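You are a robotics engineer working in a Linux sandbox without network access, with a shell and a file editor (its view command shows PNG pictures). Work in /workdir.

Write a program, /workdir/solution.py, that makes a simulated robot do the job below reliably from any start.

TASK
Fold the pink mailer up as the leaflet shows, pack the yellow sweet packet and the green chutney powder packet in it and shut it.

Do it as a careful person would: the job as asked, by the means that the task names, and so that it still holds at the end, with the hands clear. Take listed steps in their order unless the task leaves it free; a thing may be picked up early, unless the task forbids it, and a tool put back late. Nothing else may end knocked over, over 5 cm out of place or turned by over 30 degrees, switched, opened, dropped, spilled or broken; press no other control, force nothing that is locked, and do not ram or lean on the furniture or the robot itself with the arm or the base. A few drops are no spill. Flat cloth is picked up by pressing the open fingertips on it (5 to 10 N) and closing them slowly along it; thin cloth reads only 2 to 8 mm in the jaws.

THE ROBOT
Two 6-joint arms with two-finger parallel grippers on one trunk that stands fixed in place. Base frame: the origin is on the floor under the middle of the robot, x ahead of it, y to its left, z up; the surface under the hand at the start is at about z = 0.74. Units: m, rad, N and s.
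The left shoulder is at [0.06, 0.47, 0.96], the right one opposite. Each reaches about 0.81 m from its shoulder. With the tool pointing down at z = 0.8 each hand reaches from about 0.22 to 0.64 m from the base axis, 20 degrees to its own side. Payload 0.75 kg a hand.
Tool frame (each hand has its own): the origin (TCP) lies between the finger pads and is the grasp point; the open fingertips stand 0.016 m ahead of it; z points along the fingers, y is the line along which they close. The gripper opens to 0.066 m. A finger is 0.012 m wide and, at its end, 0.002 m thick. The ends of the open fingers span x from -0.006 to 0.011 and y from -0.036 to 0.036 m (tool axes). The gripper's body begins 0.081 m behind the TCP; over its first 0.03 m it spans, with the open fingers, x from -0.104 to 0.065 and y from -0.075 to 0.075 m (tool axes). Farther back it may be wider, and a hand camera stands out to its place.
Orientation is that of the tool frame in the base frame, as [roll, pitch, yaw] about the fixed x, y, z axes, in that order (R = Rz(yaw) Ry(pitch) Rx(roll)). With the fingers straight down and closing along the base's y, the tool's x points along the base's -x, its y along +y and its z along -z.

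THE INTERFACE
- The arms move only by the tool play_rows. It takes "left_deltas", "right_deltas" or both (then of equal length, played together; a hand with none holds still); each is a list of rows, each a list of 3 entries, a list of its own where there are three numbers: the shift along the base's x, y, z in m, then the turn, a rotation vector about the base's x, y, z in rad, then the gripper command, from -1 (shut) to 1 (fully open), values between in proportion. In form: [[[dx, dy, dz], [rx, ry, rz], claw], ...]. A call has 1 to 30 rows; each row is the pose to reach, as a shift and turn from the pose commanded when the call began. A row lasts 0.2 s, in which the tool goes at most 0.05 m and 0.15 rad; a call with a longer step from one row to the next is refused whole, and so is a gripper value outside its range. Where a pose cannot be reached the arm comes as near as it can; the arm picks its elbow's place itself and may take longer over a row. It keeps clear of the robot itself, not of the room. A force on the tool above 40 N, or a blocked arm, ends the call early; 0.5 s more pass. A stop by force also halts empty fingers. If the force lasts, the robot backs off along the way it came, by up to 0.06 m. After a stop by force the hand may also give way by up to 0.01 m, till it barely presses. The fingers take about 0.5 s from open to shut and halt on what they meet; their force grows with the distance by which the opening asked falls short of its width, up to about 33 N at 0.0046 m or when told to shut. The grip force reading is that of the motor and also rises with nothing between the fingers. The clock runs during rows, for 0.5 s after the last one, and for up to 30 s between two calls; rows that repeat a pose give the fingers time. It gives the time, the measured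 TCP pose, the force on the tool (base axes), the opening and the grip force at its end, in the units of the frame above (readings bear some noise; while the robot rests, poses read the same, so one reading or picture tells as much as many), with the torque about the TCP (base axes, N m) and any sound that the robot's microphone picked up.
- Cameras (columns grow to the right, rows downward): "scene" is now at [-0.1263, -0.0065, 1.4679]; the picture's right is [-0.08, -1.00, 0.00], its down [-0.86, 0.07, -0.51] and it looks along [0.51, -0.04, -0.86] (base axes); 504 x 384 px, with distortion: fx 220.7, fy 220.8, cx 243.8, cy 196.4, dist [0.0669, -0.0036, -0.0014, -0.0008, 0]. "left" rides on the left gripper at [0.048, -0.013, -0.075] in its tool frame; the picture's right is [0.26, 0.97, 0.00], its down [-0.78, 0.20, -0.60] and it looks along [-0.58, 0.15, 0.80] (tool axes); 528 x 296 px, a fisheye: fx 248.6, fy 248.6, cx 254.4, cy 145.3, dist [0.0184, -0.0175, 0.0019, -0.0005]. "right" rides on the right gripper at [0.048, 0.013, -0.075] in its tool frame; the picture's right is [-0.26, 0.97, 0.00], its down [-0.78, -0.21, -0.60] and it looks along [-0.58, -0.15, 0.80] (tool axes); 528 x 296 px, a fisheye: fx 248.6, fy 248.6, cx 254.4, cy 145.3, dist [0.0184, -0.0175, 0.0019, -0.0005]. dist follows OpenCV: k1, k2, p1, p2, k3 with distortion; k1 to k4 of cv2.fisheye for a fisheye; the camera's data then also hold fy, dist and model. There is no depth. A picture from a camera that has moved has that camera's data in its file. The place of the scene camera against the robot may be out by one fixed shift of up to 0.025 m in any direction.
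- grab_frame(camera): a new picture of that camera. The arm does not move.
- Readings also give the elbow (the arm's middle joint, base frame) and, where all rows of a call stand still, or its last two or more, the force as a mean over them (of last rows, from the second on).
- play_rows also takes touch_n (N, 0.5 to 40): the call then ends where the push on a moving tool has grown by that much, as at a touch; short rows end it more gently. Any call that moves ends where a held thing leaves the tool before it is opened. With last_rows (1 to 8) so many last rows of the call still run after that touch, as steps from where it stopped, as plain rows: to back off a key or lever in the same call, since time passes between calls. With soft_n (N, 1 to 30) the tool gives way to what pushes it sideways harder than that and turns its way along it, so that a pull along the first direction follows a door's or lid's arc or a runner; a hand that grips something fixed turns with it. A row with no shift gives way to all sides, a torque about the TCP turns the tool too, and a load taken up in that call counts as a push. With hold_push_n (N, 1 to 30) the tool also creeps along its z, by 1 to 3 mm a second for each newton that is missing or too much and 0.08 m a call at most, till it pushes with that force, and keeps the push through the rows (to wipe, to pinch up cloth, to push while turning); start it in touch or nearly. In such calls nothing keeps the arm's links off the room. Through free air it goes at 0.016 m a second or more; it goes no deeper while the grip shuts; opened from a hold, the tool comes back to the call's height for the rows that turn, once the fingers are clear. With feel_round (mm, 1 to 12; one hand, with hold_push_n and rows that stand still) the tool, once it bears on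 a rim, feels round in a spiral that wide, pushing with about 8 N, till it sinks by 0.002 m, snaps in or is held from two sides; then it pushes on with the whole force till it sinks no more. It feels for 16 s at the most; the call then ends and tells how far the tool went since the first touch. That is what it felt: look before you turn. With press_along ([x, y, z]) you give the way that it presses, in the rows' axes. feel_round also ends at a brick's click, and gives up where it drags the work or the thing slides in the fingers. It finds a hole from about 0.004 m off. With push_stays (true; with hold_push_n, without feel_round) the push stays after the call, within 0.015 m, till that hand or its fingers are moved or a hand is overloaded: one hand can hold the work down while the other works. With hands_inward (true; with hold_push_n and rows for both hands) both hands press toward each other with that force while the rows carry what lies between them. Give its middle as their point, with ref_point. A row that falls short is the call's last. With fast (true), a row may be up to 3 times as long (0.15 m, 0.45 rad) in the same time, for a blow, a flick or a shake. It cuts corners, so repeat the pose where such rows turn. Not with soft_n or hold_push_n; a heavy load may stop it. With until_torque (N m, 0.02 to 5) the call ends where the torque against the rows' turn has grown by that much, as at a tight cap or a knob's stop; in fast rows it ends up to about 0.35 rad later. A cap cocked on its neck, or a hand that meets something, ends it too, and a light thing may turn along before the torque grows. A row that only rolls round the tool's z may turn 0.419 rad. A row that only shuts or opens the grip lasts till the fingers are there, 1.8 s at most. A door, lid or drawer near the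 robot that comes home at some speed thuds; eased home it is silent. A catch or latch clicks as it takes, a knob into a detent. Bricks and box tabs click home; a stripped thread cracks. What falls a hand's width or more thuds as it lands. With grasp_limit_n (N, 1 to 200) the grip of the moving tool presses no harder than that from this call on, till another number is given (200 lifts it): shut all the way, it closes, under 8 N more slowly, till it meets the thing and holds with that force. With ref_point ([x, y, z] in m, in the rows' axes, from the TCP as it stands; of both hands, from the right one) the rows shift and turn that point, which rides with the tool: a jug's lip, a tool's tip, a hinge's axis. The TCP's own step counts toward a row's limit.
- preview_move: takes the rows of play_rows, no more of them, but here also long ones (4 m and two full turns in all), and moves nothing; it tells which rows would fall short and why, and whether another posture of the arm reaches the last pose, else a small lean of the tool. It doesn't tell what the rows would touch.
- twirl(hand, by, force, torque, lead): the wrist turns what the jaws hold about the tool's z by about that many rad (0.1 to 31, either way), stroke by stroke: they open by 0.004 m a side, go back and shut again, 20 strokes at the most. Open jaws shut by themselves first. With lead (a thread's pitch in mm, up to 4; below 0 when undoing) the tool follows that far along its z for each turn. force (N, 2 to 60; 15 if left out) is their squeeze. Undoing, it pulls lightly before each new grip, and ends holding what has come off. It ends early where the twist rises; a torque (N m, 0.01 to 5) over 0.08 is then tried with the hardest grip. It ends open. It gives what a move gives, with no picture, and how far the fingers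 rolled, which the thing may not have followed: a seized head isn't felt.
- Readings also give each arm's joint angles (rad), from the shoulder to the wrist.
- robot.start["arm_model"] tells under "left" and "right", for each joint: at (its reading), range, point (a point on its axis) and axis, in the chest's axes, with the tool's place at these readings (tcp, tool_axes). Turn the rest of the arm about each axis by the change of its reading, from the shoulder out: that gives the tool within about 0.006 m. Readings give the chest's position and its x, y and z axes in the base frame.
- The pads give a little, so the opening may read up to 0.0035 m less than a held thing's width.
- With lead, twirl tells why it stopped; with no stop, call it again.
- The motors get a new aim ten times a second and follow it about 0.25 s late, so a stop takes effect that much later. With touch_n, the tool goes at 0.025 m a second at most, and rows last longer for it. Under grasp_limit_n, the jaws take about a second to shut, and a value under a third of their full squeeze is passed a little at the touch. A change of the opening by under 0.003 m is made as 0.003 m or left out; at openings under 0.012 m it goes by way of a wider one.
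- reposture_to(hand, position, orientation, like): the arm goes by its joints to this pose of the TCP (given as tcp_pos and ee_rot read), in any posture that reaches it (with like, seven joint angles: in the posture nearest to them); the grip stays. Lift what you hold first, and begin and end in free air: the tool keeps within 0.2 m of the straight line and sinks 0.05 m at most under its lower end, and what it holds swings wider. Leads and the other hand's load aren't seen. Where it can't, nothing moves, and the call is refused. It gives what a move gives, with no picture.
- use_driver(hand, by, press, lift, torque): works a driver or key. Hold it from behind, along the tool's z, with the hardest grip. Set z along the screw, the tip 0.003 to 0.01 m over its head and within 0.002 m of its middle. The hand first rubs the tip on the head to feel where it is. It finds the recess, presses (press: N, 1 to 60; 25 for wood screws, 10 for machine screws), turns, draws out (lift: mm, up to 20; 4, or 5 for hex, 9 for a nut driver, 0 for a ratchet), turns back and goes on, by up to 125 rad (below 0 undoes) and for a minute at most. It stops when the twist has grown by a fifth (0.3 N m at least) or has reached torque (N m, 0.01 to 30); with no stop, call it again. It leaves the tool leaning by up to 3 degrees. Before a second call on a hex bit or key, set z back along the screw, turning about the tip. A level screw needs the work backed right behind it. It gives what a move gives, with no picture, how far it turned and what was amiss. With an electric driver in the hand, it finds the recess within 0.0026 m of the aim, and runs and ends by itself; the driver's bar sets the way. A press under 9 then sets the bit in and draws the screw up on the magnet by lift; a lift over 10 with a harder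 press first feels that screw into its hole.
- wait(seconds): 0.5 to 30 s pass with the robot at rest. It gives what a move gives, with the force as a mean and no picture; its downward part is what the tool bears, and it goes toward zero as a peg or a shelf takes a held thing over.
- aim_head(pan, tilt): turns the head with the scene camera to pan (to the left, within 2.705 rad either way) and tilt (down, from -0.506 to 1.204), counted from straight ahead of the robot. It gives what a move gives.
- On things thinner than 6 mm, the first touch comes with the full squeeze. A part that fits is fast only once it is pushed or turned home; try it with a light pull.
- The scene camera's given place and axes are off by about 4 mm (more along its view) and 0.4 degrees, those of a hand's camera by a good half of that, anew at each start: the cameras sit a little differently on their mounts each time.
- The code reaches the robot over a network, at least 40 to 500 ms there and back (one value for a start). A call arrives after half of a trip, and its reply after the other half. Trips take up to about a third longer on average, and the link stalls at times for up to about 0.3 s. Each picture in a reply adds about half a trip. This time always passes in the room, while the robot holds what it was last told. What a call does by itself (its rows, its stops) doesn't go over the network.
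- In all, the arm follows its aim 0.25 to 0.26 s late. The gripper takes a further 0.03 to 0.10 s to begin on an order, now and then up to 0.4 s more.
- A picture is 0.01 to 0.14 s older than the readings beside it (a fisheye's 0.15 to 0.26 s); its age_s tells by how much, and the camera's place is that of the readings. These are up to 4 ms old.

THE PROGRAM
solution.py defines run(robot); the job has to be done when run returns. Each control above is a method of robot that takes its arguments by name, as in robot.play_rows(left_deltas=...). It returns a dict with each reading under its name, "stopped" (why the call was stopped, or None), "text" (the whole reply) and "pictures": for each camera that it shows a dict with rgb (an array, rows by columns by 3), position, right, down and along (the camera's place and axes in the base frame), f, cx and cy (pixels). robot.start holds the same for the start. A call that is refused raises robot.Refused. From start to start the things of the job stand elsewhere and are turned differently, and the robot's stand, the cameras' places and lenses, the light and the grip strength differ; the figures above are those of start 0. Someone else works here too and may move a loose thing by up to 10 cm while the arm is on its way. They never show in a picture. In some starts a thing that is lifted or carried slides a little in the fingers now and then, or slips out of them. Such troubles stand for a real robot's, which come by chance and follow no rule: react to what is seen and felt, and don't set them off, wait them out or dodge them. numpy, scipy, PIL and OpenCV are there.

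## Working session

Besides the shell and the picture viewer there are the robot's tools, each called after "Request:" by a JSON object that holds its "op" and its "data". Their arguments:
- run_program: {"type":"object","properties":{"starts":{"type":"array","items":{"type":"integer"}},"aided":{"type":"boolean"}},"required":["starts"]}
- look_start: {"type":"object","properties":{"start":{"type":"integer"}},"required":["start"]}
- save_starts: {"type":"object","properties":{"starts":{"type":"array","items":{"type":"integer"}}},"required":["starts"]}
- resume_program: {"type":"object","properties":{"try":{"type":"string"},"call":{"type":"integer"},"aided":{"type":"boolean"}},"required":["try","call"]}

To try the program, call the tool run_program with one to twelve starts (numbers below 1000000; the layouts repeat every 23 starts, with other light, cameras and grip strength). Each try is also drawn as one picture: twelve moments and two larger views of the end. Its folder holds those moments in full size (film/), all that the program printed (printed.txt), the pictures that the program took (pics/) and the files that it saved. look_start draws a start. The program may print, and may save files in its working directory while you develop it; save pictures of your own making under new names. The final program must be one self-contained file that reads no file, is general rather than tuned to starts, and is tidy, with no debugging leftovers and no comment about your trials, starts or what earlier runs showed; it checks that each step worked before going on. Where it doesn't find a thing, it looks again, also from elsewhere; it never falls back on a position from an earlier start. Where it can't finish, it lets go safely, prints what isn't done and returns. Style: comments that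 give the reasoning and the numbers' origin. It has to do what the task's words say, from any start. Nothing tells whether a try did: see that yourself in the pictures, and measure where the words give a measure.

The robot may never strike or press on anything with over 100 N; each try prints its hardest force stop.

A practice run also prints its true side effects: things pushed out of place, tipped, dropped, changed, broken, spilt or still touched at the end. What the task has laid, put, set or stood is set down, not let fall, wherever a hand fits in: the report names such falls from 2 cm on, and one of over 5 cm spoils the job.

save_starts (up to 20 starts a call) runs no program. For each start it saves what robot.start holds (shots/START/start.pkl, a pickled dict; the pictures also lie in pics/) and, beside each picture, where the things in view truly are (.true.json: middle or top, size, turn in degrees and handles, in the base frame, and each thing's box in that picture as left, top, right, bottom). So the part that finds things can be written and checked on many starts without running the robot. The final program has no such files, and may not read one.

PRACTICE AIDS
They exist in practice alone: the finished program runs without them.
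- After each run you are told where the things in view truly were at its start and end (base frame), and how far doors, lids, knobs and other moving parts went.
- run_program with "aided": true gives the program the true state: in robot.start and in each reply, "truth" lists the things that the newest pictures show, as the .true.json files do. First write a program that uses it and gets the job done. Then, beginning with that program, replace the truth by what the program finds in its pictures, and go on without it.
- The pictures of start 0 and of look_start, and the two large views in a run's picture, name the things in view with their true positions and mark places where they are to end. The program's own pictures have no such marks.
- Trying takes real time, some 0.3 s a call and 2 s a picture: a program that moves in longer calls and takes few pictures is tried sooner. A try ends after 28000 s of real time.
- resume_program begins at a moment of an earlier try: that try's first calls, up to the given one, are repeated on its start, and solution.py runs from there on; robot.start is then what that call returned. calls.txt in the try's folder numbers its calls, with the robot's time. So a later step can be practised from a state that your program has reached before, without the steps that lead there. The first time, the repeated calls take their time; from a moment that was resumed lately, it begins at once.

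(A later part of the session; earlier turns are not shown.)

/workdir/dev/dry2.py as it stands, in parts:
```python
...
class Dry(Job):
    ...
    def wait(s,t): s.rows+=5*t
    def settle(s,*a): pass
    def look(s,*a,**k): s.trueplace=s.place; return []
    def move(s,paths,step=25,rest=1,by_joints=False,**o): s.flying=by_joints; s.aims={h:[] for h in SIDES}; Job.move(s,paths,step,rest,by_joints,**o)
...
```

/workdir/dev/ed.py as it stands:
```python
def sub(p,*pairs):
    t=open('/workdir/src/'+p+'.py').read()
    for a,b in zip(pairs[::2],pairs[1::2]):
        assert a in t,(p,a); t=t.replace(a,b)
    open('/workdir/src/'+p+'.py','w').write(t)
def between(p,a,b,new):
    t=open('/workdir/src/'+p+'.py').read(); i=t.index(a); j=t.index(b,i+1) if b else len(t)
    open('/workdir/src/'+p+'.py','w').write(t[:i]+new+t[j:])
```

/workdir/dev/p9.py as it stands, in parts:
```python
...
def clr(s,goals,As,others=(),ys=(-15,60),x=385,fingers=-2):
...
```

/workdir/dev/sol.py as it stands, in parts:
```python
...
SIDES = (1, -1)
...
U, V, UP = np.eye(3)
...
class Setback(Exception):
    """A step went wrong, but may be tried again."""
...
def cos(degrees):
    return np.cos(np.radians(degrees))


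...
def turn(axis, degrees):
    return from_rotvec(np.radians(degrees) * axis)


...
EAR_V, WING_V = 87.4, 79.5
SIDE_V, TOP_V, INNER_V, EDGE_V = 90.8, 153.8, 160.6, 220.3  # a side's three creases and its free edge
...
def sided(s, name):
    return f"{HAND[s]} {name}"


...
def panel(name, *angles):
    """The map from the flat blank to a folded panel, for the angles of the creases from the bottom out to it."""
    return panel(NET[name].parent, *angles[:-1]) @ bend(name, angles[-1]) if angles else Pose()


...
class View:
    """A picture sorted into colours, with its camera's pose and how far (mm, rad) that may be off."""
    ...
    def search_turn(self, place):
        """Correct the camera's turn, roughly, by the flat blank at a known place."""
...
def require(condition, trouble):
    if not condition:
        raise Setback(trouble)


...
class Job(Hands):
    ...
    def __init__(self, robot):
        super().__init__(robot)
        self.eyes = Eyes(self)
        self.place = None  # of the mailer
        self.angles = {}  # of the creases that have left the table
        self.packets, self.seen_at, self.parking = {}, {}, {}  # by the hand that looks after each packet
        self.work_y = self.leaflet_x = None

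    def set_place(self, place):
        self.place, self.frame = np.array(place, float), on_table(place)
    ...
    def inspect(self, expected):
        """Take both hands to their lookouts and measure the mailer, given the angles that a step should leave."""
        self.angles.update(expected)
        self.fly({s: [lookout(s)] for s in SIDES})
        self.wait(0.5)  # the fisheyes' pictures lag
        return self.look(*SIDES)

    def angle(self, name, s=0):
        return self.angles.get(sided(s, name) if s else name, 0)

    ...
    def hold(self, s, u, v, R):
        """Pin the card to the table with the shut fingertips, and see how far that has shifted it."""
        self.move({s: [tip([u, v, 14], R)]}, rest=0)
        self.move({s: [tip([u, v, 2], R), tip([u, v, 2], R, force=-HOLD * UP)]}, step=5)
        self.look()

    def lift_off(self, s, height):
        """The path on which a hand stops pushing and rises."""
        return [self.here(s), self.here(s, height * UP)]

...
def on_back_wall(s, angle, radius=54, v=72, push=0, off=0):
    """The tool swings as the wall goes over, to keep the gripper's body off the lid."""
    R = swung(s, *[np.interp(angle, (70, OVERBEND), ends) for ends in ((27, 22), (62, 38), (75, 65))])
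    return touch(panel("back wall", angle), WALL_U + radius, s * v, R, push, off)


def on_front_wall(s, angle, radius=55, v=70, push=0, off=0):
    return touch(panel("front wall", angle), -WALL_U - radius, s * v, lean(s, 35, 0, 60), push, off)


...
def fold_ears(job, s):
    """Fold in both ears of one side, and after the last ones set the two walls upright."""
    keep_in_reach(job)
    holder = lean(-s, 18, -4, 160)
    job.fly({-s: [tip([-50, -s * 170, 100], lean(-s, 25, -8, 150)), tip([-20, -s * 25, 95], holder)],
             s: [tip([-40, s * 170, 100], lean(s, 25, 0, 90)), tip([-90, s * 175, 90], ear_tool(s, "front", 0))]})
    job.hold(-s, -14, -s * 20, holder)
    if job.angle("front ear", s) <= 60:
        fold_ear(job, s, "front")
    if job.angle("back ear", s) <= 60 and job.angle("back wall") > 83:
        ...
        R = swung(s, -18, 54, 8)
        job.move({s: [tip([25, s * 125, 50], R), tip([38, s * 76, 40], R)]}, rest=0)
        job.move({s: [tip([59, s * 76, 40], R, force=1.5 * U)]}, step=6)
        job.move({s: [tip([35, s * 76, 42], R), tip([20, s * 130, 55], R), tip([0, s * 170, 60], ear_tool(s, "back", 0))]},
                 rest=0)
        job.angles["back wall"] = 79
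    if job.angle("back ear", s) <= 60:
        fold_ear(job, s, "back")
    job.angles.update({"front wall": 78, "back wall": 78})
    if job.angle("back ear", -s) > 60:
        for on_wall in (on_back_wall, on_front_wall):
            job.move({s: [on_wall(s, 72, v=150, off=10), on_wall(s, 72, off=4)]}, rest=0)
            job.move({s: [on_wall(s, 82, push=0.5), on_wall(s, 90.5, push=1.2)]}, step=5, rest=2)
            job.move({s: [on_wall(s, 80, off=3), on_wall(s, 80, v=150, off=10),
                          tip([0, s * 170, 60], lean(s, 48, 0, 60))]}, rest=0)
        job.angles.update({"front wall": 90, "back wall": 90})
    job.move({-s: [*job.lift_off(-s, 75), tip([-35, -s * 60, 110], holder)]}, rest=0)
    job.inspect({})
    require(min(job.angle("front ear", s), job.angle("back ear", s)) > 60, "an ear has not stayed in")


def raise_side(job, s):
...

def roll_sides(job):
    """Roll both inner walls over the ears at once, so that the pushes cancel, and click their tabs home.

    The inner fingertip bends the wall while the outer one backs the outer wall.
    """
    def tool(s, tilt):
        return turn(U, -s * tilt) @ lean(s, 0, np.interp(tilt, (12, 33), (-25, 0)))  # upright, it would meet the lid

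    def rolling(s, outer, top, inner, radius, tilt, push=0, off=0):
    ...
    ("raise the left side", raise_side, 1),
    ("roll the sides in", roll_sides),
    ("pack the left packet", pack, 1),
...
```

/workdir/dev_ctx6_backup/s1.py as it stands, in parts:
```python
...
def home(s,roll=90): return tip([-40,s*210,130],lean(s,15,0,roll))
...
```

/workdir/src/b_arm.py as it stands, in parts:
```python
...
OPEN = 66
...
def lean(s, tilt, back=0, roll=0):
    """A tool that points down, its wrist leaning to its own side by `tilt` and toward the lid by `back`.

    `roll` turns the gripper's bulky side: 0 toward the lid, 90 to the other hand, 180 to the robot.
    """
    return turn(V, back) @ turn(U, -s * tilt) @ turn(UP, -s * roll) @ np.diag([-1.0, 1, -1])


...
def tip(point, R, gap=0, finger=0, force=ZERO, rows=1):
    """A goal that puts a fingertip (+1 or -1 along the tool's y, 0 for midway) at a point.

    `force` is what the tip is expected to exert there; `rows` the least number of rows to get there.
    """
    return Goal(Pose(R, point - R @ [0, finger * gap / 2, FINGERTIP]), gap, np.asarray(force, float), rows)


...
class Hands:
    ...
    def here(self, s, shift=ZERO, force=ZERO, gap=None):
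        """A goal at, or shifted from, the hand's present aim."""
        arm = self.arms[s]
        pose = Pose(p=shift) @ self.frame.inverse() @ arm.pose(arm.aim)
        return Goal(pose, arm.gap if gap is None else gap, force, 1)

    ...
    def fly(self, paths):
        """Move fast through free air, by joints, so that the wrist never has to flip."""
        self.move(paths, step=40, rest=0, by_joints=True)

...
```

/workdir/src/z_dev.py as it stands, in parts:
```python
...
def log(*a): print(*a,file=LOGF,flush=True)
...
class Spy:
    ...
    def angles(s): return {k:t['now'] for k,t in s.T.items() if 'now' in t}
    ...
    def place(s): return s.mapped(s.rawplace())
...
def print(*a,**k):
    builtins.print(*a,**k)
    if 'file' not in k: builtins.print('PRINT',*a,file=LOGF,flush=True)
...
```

```bash
cd /workdir; cat $(ls -d runs/* | tail -1)/log.txt | cut -c1-220
```

```text
  >> taken
== 11 roll @290 t=681
291 roll_x:9 L(5,248,100) e(1,1,1) F1 g64 R(4,-247,97) e(0,0,-1) F1 g66 lfe=92 low=49 lwt=2 row=48 liw=25 rwt=6 rbe=84 fw=88 riw=23 rfe=93 lbe=86 bw=79 l=-1 lw=13 M=(388,3,1) Y=(590,311,180,11,0) G=(590,-264,180,9,0)
292 roll_x:10 L(1,183,45) e(-3,0,1) F2 g64 R(3,-186,41) e(-1,-3,-2) F3 g66 
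293 roll_x:11 L(4,105,54) e(0,0,2) F7 g64 R(2,-104,53) e(-2,1,1) F6 g66 low=90 lwt=7 row=90 liw=31 rwt=12 rbe=90 riw=29 lbe=90
294 roll_x:12 L(4,99,47) e(0,0,1) F9 g65 R(2,-98,45) e(-2,1,-1) F8 g66 lfe=93 lwt=44 liw=47 rwt=50 rbe=92 riw=44 lbe=92
295 roll_x:13 L(13,89,55) e(9,5,5) F12 g27 R(10,-89,55) e(6,-6,5) F13 g27 lfe=92 low=87 lwt=72 row=87 rwt=72 rbe=89 lbe=89 M=(397,3,0)
296 wait 3 lwt=73 rwt=74
297 roll_x:15 L(14,88,52) e(10,5,6) F14 g27 R(12,-88,50) e(8,-5,4) F13 g28 low=88 row=88 liw=62 rwt=72 riw=66
298 wait 8 lwt=77 liw=64 rwt=77 riw=65
299 roll_x:17 L(8,79,29) e(4,5,-0) F1 g42 R(8,-81,29) e(4,-7,-0) F4 g43 lwt=78 liw=65 rwt=78 riw=66
300 roll_x:18 L(7,83,21) e(3,4,-0) F4 g30 R(7,-83,20) e(3,-5,-1) F3 g30 lfe=91 low=89 lwt=79 row=89 liw=85 rwt=79 riw=86 rfe=91 bw=82 M=(396,3,1)
301 roll_x:19 L(5,88,19) e(1,1,0) F2 g30 R(6,-88,19) e(2,-1,-0) F3 g30 lfe=89 lwt=78 liw=92 rwt=78 riw=92 rfe=89 M=(395,3,1)
    {'low': 89.1, 'lwt': 77.6, 'row': 89.1, 'liw': 92.3, 'rwt': 77.8, 'riw': 91.9}
302 roll_x:19 L(4,90,19) e(0,-1,2) F9 g30 R(4,-90,19) e(0,1,1) F9 g30 lwt=74 liw=98 rwt=74 riw=98 M=(393,3,1)
    {'low': 89.3, 'lwt': 74.0, 'row': 89.3, 'liw': 98.0, 'rwt': 74.2, 'riw': 97.6}
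303 roll_x:19 L(4,91,19) e(0,-3,4) F9 g30 R(3,-91,19) e(-1,3,3) F8 g30 lfe=90 lwt=73 liw=100 riw=99
    {'low': 89.4, 'lwt': 72.8, 'row': 89.3, 'liw': 100.1, 'rwt': 73.5, 'riw': 98.8}
304 roll_x:19 L(4,92,19) e(0,-4,6) F9 g30 R(4,-90,18) e(0,6,5) F9 g30 low=90 lwt=72 liw=102 rwt=73 rfe=90
    {'low': 89.5, 'lwt': 71.7, 'row': 89.3, 'liw': 102.1, 'rwt': 73.4, 'riw': 99.1}
305 roll_x:19 L(4,92,18) e(0,-6,6) F9 g30 R(4,-91,17) e(0,7,6) F10 g31 
    {'low': 89.5, 'lwt': 71.6, 'row': 89.3, 'liw': 102.3, 'rwt': 73.2, 'riw': 99.3}
306 roll_x:19 L(4,92,16) e(0,-8,7) F10 g30 R(4,-91,17) e(0,9,7) F10 g31 riw=100
    {'low': 89.5, 'lwt': 71.5, 'row': 89.3, 'liw': 102.5, 'rwt': 73.1, 'riw': 99.6}
307 roll_x:20 L(4,92,15) e(0,-7,6) F8 g30 R(5,-90,14) e(1,9,6) F7 g30 lwt=71 liw=103
    {'low': 89.5, 'lwt': 71.4, 'row': 89.4, 'liw': 102.8, 'rwt': 72.9, 'riw': 100.0}
308 roll_x:20 L(4,91,13) e(0,-7,6) F5 g30 R(4,-90,13) e(0,8,6) F6 g30 
    {'low': 89.5, 'lwt': 71.3, 'row': 89.4, 'liw': 103.0, 'rwt': 72.7, 'riw': 100.2}
309 roll_x:20 L(4,91,12) e(0,-6,5) F5 g30 R(4,-90,12) e(0,7,6) F4 g30 
    {'low': 89.5, 'lwt': 71.2, 'row': 89.4, 'liw': 103.1, 'rwt': 72.6, 'riw': 100.4}
310 roll_x:20 L(3,91,10) e(-1,-4,4) F4 g30 R(4,-89,10) e(0,6,4) F3 g30 M=(392,3,1)
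    {'low': 89.5, 'lwt': 71.1, 'row': 89.4, 'liw': 103.2, 'rwt': 72.6, 'riw': 100.5}
311 roll_x:20 L(3,90,8) e(-1,-2,2) F3 g30 R(4,-89,7) e(0,3,1) F3 g30 rwt=72
    {'low': 89.5, 'lwt': 71.1, 'row': 89.4, 'liw': 103.2, 'rwt': 72.5, 'riw': 100.5}
FAILED end
PRINT FAILED 11 roll end
```

```bash
cd /workdir && for n in 2 7; do echo "-- $n"; awk '/== 6/,/== 11/' runs/055_start$n/log.txt | grep -v LOOK | grep "bw=\|fold_ears:\(19\|20\|21\)\|^== " | cut -c1-170; done
```

```text
-- 2
== 6 fold the back wall @174 t=347
179 fold_back_wall:6 L(37,73,62) e(6,1,5) F7 g56 bw=84 l=0
182 fold_back_wall:10 L(77,165,92) e(1,0,-1) F5 g52 bw=73 lw=10
184 fold_back_wall:13 L(18,67,46) e(0,-5,5) F8 g0 rbe=-3 lbe=-2 bw=137 l=0 lw=13
185 fold_back_wall:14 L(16,67,42) e(5,-5,12) F11 g0 rbe=-8 lbe=-8 bw=141
186 settle:14 L(13,67,39) e(3,-5,9) F18 g0 rbe=-15 lbe=-15 bw=144 M=(388,4,1)
187 settle:14 L(12,67,37) e(1,-5,7) F20 g0 rbe=-22 lbe=-22 bw=147
188 settle:14 L(11,67,35) e(0,-5,5) F20 g0 rbe=-28 lbe=-28 bw=149
189 settle:14 L(10,67,35) e(0,-5,5) F19 g0 rbe=-33 lbe=-33 bw=150
190 wait 11 rbe=-54 lbe=-52 bw=155 lw=12
191 fold_back_wall:17 L(81,162,70) e(1,2,2) F5 g0 rbe=-29 lbe=-24 bw=93
== 7 fold the left ears @197 t=408
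208 fold_ears:10 L(39,77,43) e(1,1,3) F4 g0 lfe=92 bw=87 lw=14
209 fold_ears:11 L(61,79,40) e(2,3,0) F7 g0 bw=78 l=-1 lw=7
211 fold_ear:8 L(101,121,16) e(7,9,1) F5 g0 lbe=-32 bw=83 M=(388,3,1)
212 fold_ear:9 L(20,88,31) e(-3,-3,2) F5 g0 lbe=91 bw=86
213 fold_ear:10 L(38,60,28) e(1,2,2) F6 g0 lbe=143 bw=78
== 8 fold the right ears @222 t=483
233 fold_ear:8 R(103,-124,17) e(9,-12,1) F5 g0 rbe=-36 bw=80 M=(388,4,1)
234 fold_ear:9 R(19,-91,27) e(-3,0,1) F4 g0 rbe=89 bw=82
235 fold_ear:10 R(38,-62,25) e(3,-4,1) F4 g0 rbe=140 bw=77
239 fold_ears:19 R(80,-71,50) e(-1,1,0) F6 g0 
240 fold_ears:20 R(58,-70,55) e(-2,2,-0) F7 g0 bw=92
241 fold_ears:21 R(1,-170,59) e(1,0,-1) F4 g0 
242 fold_ears:19 R(-83,-70,52) e(1,0,2) F4 g0 
243 fold_ears:20 R(-58,-71,59) e(4,-1,2) F4 g0 fw=92
244 fold_ears:21 R(-2,-172,60) e(-2,-2,-0) F3 g0 fw=88
== 9 raise the right side @250 t=569
253 hold:3 L(-4,23,3) e(1,1,1) F22 g0 bw=91 M=(388,3,1)
262 raise_side:15 R(0,-52,129) e(0,0,1) F4 g66 row=87 rwt=12 rbe=89 riw=34 bw=89
== 10 raise the left side @270 t=624
282 raise_side:15 L(-2,51,128) e(-2,-1,1) F3 g64 low=88 lwt=8 liw=37 rbe=84 lbe=89 bw=79 lw=13
== 11 roll the sides in @290 t=680
-- 7
== 6 fold the back wall @179 t=310
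184 fold_back_wall:6 L(38,74,61) e(7,2,3) F6 g54 bw=85
187 fold_back_wall:10 L(77,165,91) e(0,0,-2) F4 g53 bw=72 lw=12
189 fold_back_wall:13 L(17,67,45) e(-2,-5,5) F9 g0 lbe=-3 bw=138 lw=15 rbe=-3 M=(381,-6,0)
190 fold_back_wall:14 L(15,67,42) e(4,-5,12) F10 g0 lbe=-8 bw=141 rbe=-8
191 settle:14 L(13,67,39) e(2,-5,9) F17 g0 lbe=-14 bw=144 rbe=-14
192 settle:14 L(11,67,37) e(1,-5,7) F19 g0 lbe=-21 bw=147 rbe=-21
193 settle:14 L(10,67,36) e(0,-5,5) F21 g0 lbe=-27 bw=149 rbe=-27
194 settle:14 L(10,67,35) e(-1,-5,4) F19 g0 lbe=-31 bw=150 rbe=-31
195 wait 11 lfe=-29 lbe=-52 bw=155 lw=14 rbe=-54
196 fold_back_wall:17 L(82,160,67) e(2,0,-2) F4 g0 lbe=-24 bw=93 rbe=-29
== 7 fold the left ears @202 t=366
213 fold_ears:10 L(38,76,41) e(0,0,1) F2 g0 bw=88 lw=16 rfe=-29
214 fold_ears:11 L(63,80,40) e(4,4,-0) F6 g0 bw=78 lw=8 l=-1
216 fold_ear:8 L(102,122,15) e(8,9,0) F5 g0 lbe=-31 bw=82 M=(382,-8,-0)
217 fold_ear:9 L(21,88,29) e(-2,-3,1) F3 g0 lbe=91 bw=83
218 fold_ear:10 L(39,59,27) e(3,1,1) F4 g0 lbe=142 bw=78
== 8 fold the right ears @227 t=436
238 fold_ear:8 R(103,-122,15) e(9,-10,1) F5 g0 bw=80 rbe=-35
239 fold_ear:9 R(20,-88,29) e(-3,3,1) F5 g0 bw=83 rbe=90
240 fold_ear:10 R(38,-60,26) e(2,-2,0) F5 g0 bw=77 rbe=140
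244 fold_ears:19 R(79,-70,49) e(-2,2,-1) F5 g0 bw=78
245 fold_ears:20 R(58,-70,56) e(-1,2,0) F7 g0 bw=92
246 fold_ears:21 R(0,-169,60) e(0,1,-0) F4 g0 
247 fold_ears:19 R(-85,-70,51) e(-1,0,0) F3 g0 
248 fold_ears:20 R(-60,-71,56) e(2,-1,-0) F5 g0 fw=92
249 fold_ears:21 R(0,-172,60) e(0,-2,-0) F2 g0 fw=91
== 9 raise the right side @255 t=516
263 scoop:19 R(-5,-158,59) e(-5,4,-1) F3 g53 L(-4,24,2) e(0,1,-0) F24 g0 bw=91 riw=21 rwt=21 row=14
267 raise_side:15 R(-3,-52,126) e(-3,0,-2) F6 g66 bw=88 riw=16 rwt=19 rbe=90 row=90
== 10 raise the left side @275 t=567
287 raise_side:15 L(-1,50,128) e(-1,-1,1) F4 g66 liw=44 lwt=9 low=85 lbe=88 bw=82 lw=16 rbe=84
== 11 roll the sides in @295 t=618
```

```bash
cd /workdir
python3 - <<'E'
import sys; sys.path.insert(0,'dev')
from ed import *
between('i_body','def roll_sides',None,'''def side_tool(s, tilt):
    return turn(U, -s * tilt) @ lean(s, 0, np.interp(tilt, (12, 33), (-25, 0)))  # upright, it would meet the lid


def rolling(s, outer, top, inner, radius, tilt, push=0, off=0):
    """A goal for the inner fingertip on the inner wall; once that points down, the outer one backs the outer wall."""
    face = panel(sided(s, "inner wall"), outer, top, inner)
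    point = face([4, s * (INNER_V + radius), -off])
    gap = 48 if outer + top + inner < 190 else min(OPEN, (93 - s * point[1]) / cos(tilt))
    return tip(point, side_tool(s, tilt), gap, -s, push * face.R[:, 2])


def astride(s, w, gap, press=0, rows=1, v=EAR_V):
    """A goal for the jaws astride a finished side wall."""
    return tip([4, s * v, w], side_tool(s, 3), gap, force=-press * UP, rows=rows)


def roll(job, sides, *stages, step=6):
    job.move({s: [rolling(s, *stage) for stage in stages] for s in sides}, step=step)


def side_angles(sides, *angles):
    return {sided(s, name): angle for s in sides for name, angle in zip(("outer wall", "wall top", "inner wall"), angles)}


def crease_sides(job):
    """Bend both inner walls over at once, so that the pushes cancel.

    Straight, they would catch on the wings of an upright lid, so this is done while the back wall still leans.
    """
    job.fly({s: [rolling(s, 48, 5, 10, 100, 45, off=45)] for s in SIDES})
    roll(job, SIDES, (45, 5, 10, 18, 50, 0, 12), step=25)
    # The crease at the wall's top has to give most, or the tabs will miss their slots: push close to it.
    roll(job, SIDES, (52, 8, 15, 17, 50), (70, 10, 20, 14, 50, 0.5), (85, 10, 22, 9, 50, 1), (91, 15, 25, 7, 50, 2))
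    roll(job, SIDES, (91, 35, 28, 7, 48, 5), (91, 55, 30, 8, 46, 5), (91, 75, 30, 10, 44, 4.5), (91, 88, 30, 12, 43, 4))
    job.wait(8)
    roll(job, SIDES, (90, 50, 28, 9, 46), (70, 38, 26, 9, 50), (45, 38, 26, 9, 50, 0, 8), step=12)
    job.move({s: [rolling(s, 48, 5, 10, 100, 45, off=45)] for s in SIDES}, rest=0)
    job.inspect(side_angles(SIDES, 52, 40, 28))
    for s in SIDES:
        require(job.angle("wall top", s) + job.angle("inner wall", s) > 45, "an inner wall has not stayed bent")


def right_back_wall(job, s):
    """Set the back wall upright: while it leans, its ears stand so high that the sides cannot close over them."""
    holder = lean(-s, 2, 0, 165)
    way_in = [tip([-40, -s * 140, 150], lean(-s, 20, 0, 140)), tip([-20, 0, 135], holder)]
    way_round = [tip([0, s * 200, 70], lean(s, 48, 0, 70)), on_back_wall(s, 72, v=175, off=14)]
    job.fly({-s: way_in, s: way_round})
    job.hold(-s, -14, 0, holder)
    job.move({s: [on_back_wall(s, 72, off=4)]})
    job.move({s: [on_back_wall(s, 82, push=0.5), on_back_wall(s, 88, push=0.8)]}, step=5, rest=2)
    job.settle(s)
    job.move({s: [on_back_wall(s, 76, off=3), *way_round[::-1]]}, rest=0)
    job.move({-s: [job.here(-s), *way_in[::-1]]}, rest=0)
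    job.inspect({"back wall": 88})
    require(job.angle("back wall") > 83, "the back wall still leans")


def latch(job, s):
    """A light pinch that slides down the double wall draws its two tabs into their slots, with a click each."""
    before = job.clicks
    for _ in range(3):
        job.move({s: [astride(s, 14, 0)]}, rest=3, grasp_limit_n=7)
        job.move({s: [astride(s, 8, 0, 8, rows=4), astride(s, 8, 0, 8, rows=3), astride(s, 5, 0, 14, rows=4)]}, rest=3)
        job.move({s: [astride(s, 7, 18, rows=4)]}, rest=2)
        if job.clicks - before >= 2:
            job.latched.add(s)
            return
        job.move({s: [astride(s, 14, 18, rows=2)]})


def roll_sides(job):
    """Roll the inner walls down over the ears and click their tabs home."""
    if job.angle("back wall") < 85:
        right_back_wall(job, -1)
    sides = [s for s in SIDES if s not in job.latched]
    job.fly({s: [rolling(s, 48, 5, 10, 100, 45, off=45) if s in sides else astride(s, 95, 26)] for s in SIDES})
    for s in job.latched:
        job.move({s: [astride(s, 14, 26), astride(s, 14, 0)]}, step=12, rest=3)  # this hand only holds the box
    roll(job, sides, (36, 40, 28, 8, 50, 0, 4), step=25)
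    roll(job, sides, (52, 42, 28, 6, 50), (70, 48, 30, 6, 50, 1.5), (85, 52, 30, 7, 48, 3.5), (91, 58, 30, 8, 46, 5))
    roll(job, sides, (91, 75, 30, 10, 44, 4.5), (91, 95, 30, 13, 42, 4))
    job.wait(8)
    rolling_down = (91, 93, 32, 28, 34, 3), (90, 92, 42, 40, 22, 2.5), (90, 90, 55, 50, 12, 2), (90, 88, 68, 53, 6, 2)
    roll(job, sides, *rolling_down)
    job.move({s: [astride(s, 12, 26, rows=2, v=80)] for s in sides}, rest=0)
    job.move({s: [astride(s, 14, 0, rows=3)] for s in sides}, rest=4)
    for s in sides:
        latch(job, s)
    job.angles.update(side_angles(job.latched, 90, 90, 90))
    loose = [s for s in sides if s not in job.latched]
    if loose:
        # Drawn straight up, the fingers would take the box along: let the wall open first.
        roll(job, loose, *[stage[:5] for stage in rolling_down[::-1]], (90, 50, 28, 9, 46), (45, 38, 26, 9, 50), step=12)
        job.angles.update(side_angles(loose, 52, 55, 62))
        raise Setback("the tabs have not clicked")
    # A push on the top takes the tabs all the way down.
    job.move({s: [astride(s, 9, 26), astride(s, 80, 26), astride(s, 80, 0, rows=2, v=84.5), astride(s, 71, 0, v=84.5)]
              for s in SIDES}, step=12, rest=0, grasp_limit_n=200)
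    for s in SIDES:
        job.move({s: [astride(s, 66, 0, 16, v=84.5)]}, rest=4)
    job.move({s: [*job.lift_off(s, 20), tip([-30, s * 130, 130], lean(s, 15, -15, 30))] for s in SIDES}, rest=0)
    job.inspect({})
    require(min(job.angle("outer wall", s) for s in SIDES) > 80, "a side has sprung open")


''')
between('i_body','    job.angles.update({"front wall": 78, "back wall": 78})','    job.move({-s: [*job.lift_off(-s, 75), tip([-35','''    job.angles.update({"front wall": 78, "back wall": 78})
    last = job.angle("front ear", -s) > 60
    if last:
        job.move({s: [on_front_wall(s, 72, v=150, off=10), on_front_wall(s, 72, off=4)]}, rest=0)
        job.move({s: [on_front_wall(s, 82, push=0.5), on_front_wall(s, 90.5, push=1.2)]}, step=5, rest=2)
        job.move({s: [on_front_wall(s, 80, off=3), on_front_wall(s, 80, v=150, off=10)]}, rest=0)
        job.angles["front wall"] = 90
''')
sub('i_body','''"an ear has not stayed in")
''','''"an ear has not stayed in")
    require(not last or job.angle("front wall") > 83, "the front wall still leans")
''','set the two walls upright','set the front wall upright')
sub('f_job','        self.work_y = self.leaflet_x = None\n','        self.work_y = self.leaflet_x = None\n        self.latched = set()  # the sides whose tabs have clicked\n')
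sub('k_run','    ("roll the sides in"','    ("crease the sides", crease_sides),\n    ("roll the sides in"')
t=open('dev/dry2.py').read()
t=t.replace("    def settle(s,*a): pass","    def settle(s,*a): pass\n    clicks=property(lambda s:s.rows,lambda s,v:0)")
open('dev/dry2.py','w').write(t)
E
echo "LAST=99; RESUME=['057']" > src/zz.py; ./mk2 z_dev zz; python3 dev/dry2.py "[(382,0,0),(398,58,3)]" 11 12; cat > dev/p10.py <<'E'
from p9 import *
A={'front wall':90,'left wing':12,**{sided(k,e+' ear'):88 for k in SIDES for e in('front','back')}}
for sa in ((52,40,28),(48,30,22),(55,55,62)):
  B={**A,**side_angles(SIDES,*sa)}; s=-1; H=tip([-14,0,2],lean(1,2,0,165))
  print(sa,clr(s,[on_back_wall(s,72,v=175,off=14),on_back_wall(s,72,v=120,off=9),on_back_wall(s,72,off=4)],[{**B,'back wall':77}]*3,[H],fingers=15),
   clr(s,[on_back_wall(s,88)],[{**B,'back wall':100}],[H],fingers=15),clr(1,[tip([-14,0,w],lean(1,2,0,165)) for w in (2,20,60)],[{**B,'back wall':88}]*3,fingers=-10))
E
cd dev; python3 p10.py
```

```text
 right_back_wall:7<roll_sides:3 R.q2:-15[b] R.elbow:-22[b]
 right_back_wall:8<roll_sides:3 R.q2:-9[b] R.elbow:-12[b]
 right_back_wall:10<roll_sides:3 R.q2:-4[b] R.elbow:-2[b]
 roll:1<roll_sides:13 L.sing:-0[b]
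(52, 40, 28) (np.float64(2.5542829719842004), 'f+/right wing') (np.float64(4.425972875356347), 'f+/right inner wall') (np.float64(10.30051523202718), 'cam/lid')
(48, 30, 22) (np.float64(2.5542829719842004), 'f+/right wing') (np.float64(5.794777198351344), 'f+/right inner wall') (np.float64(10.30051523202718), 'cam/lid')
(55, 55, 62) (np.float64(2.5542829719842004), 'f+/right wing') (np.float64(4.689043065187635), 'f+/right inner wall') (np.float64(10.30051523202718), 'cam/lid')
```

```bash
cd /workdir && python3 - <<'E'
import sys; sys.path.insert(0,'dev')
from ed import *
sub('i_body','right_back_wall(job, -1)','right_back_wall(job, 1 if job.place[1] > 0 else -1)','v=175, off=14','v=175, off=8')
E
./mk2 z_dev zz; cat > dev/sum.sh <<'E'
#!/bin/bash
# usage: sum.sh RUN  -> per start: notable lines
for d in /workdir/runs/$1_*; do echo "## $(basename $d) $(grep '^== ' $d/log.txt | tail -1)"; grep "PRINT\|BAD\|>>" $d/log.txt | grep -v "taken\|PRINT FAILED\|PRINT done\|PRINT BAD" | cut -c1-${2:-170}; done
E
chmod +x dev/sum.sh
```

```text
(no output)
```

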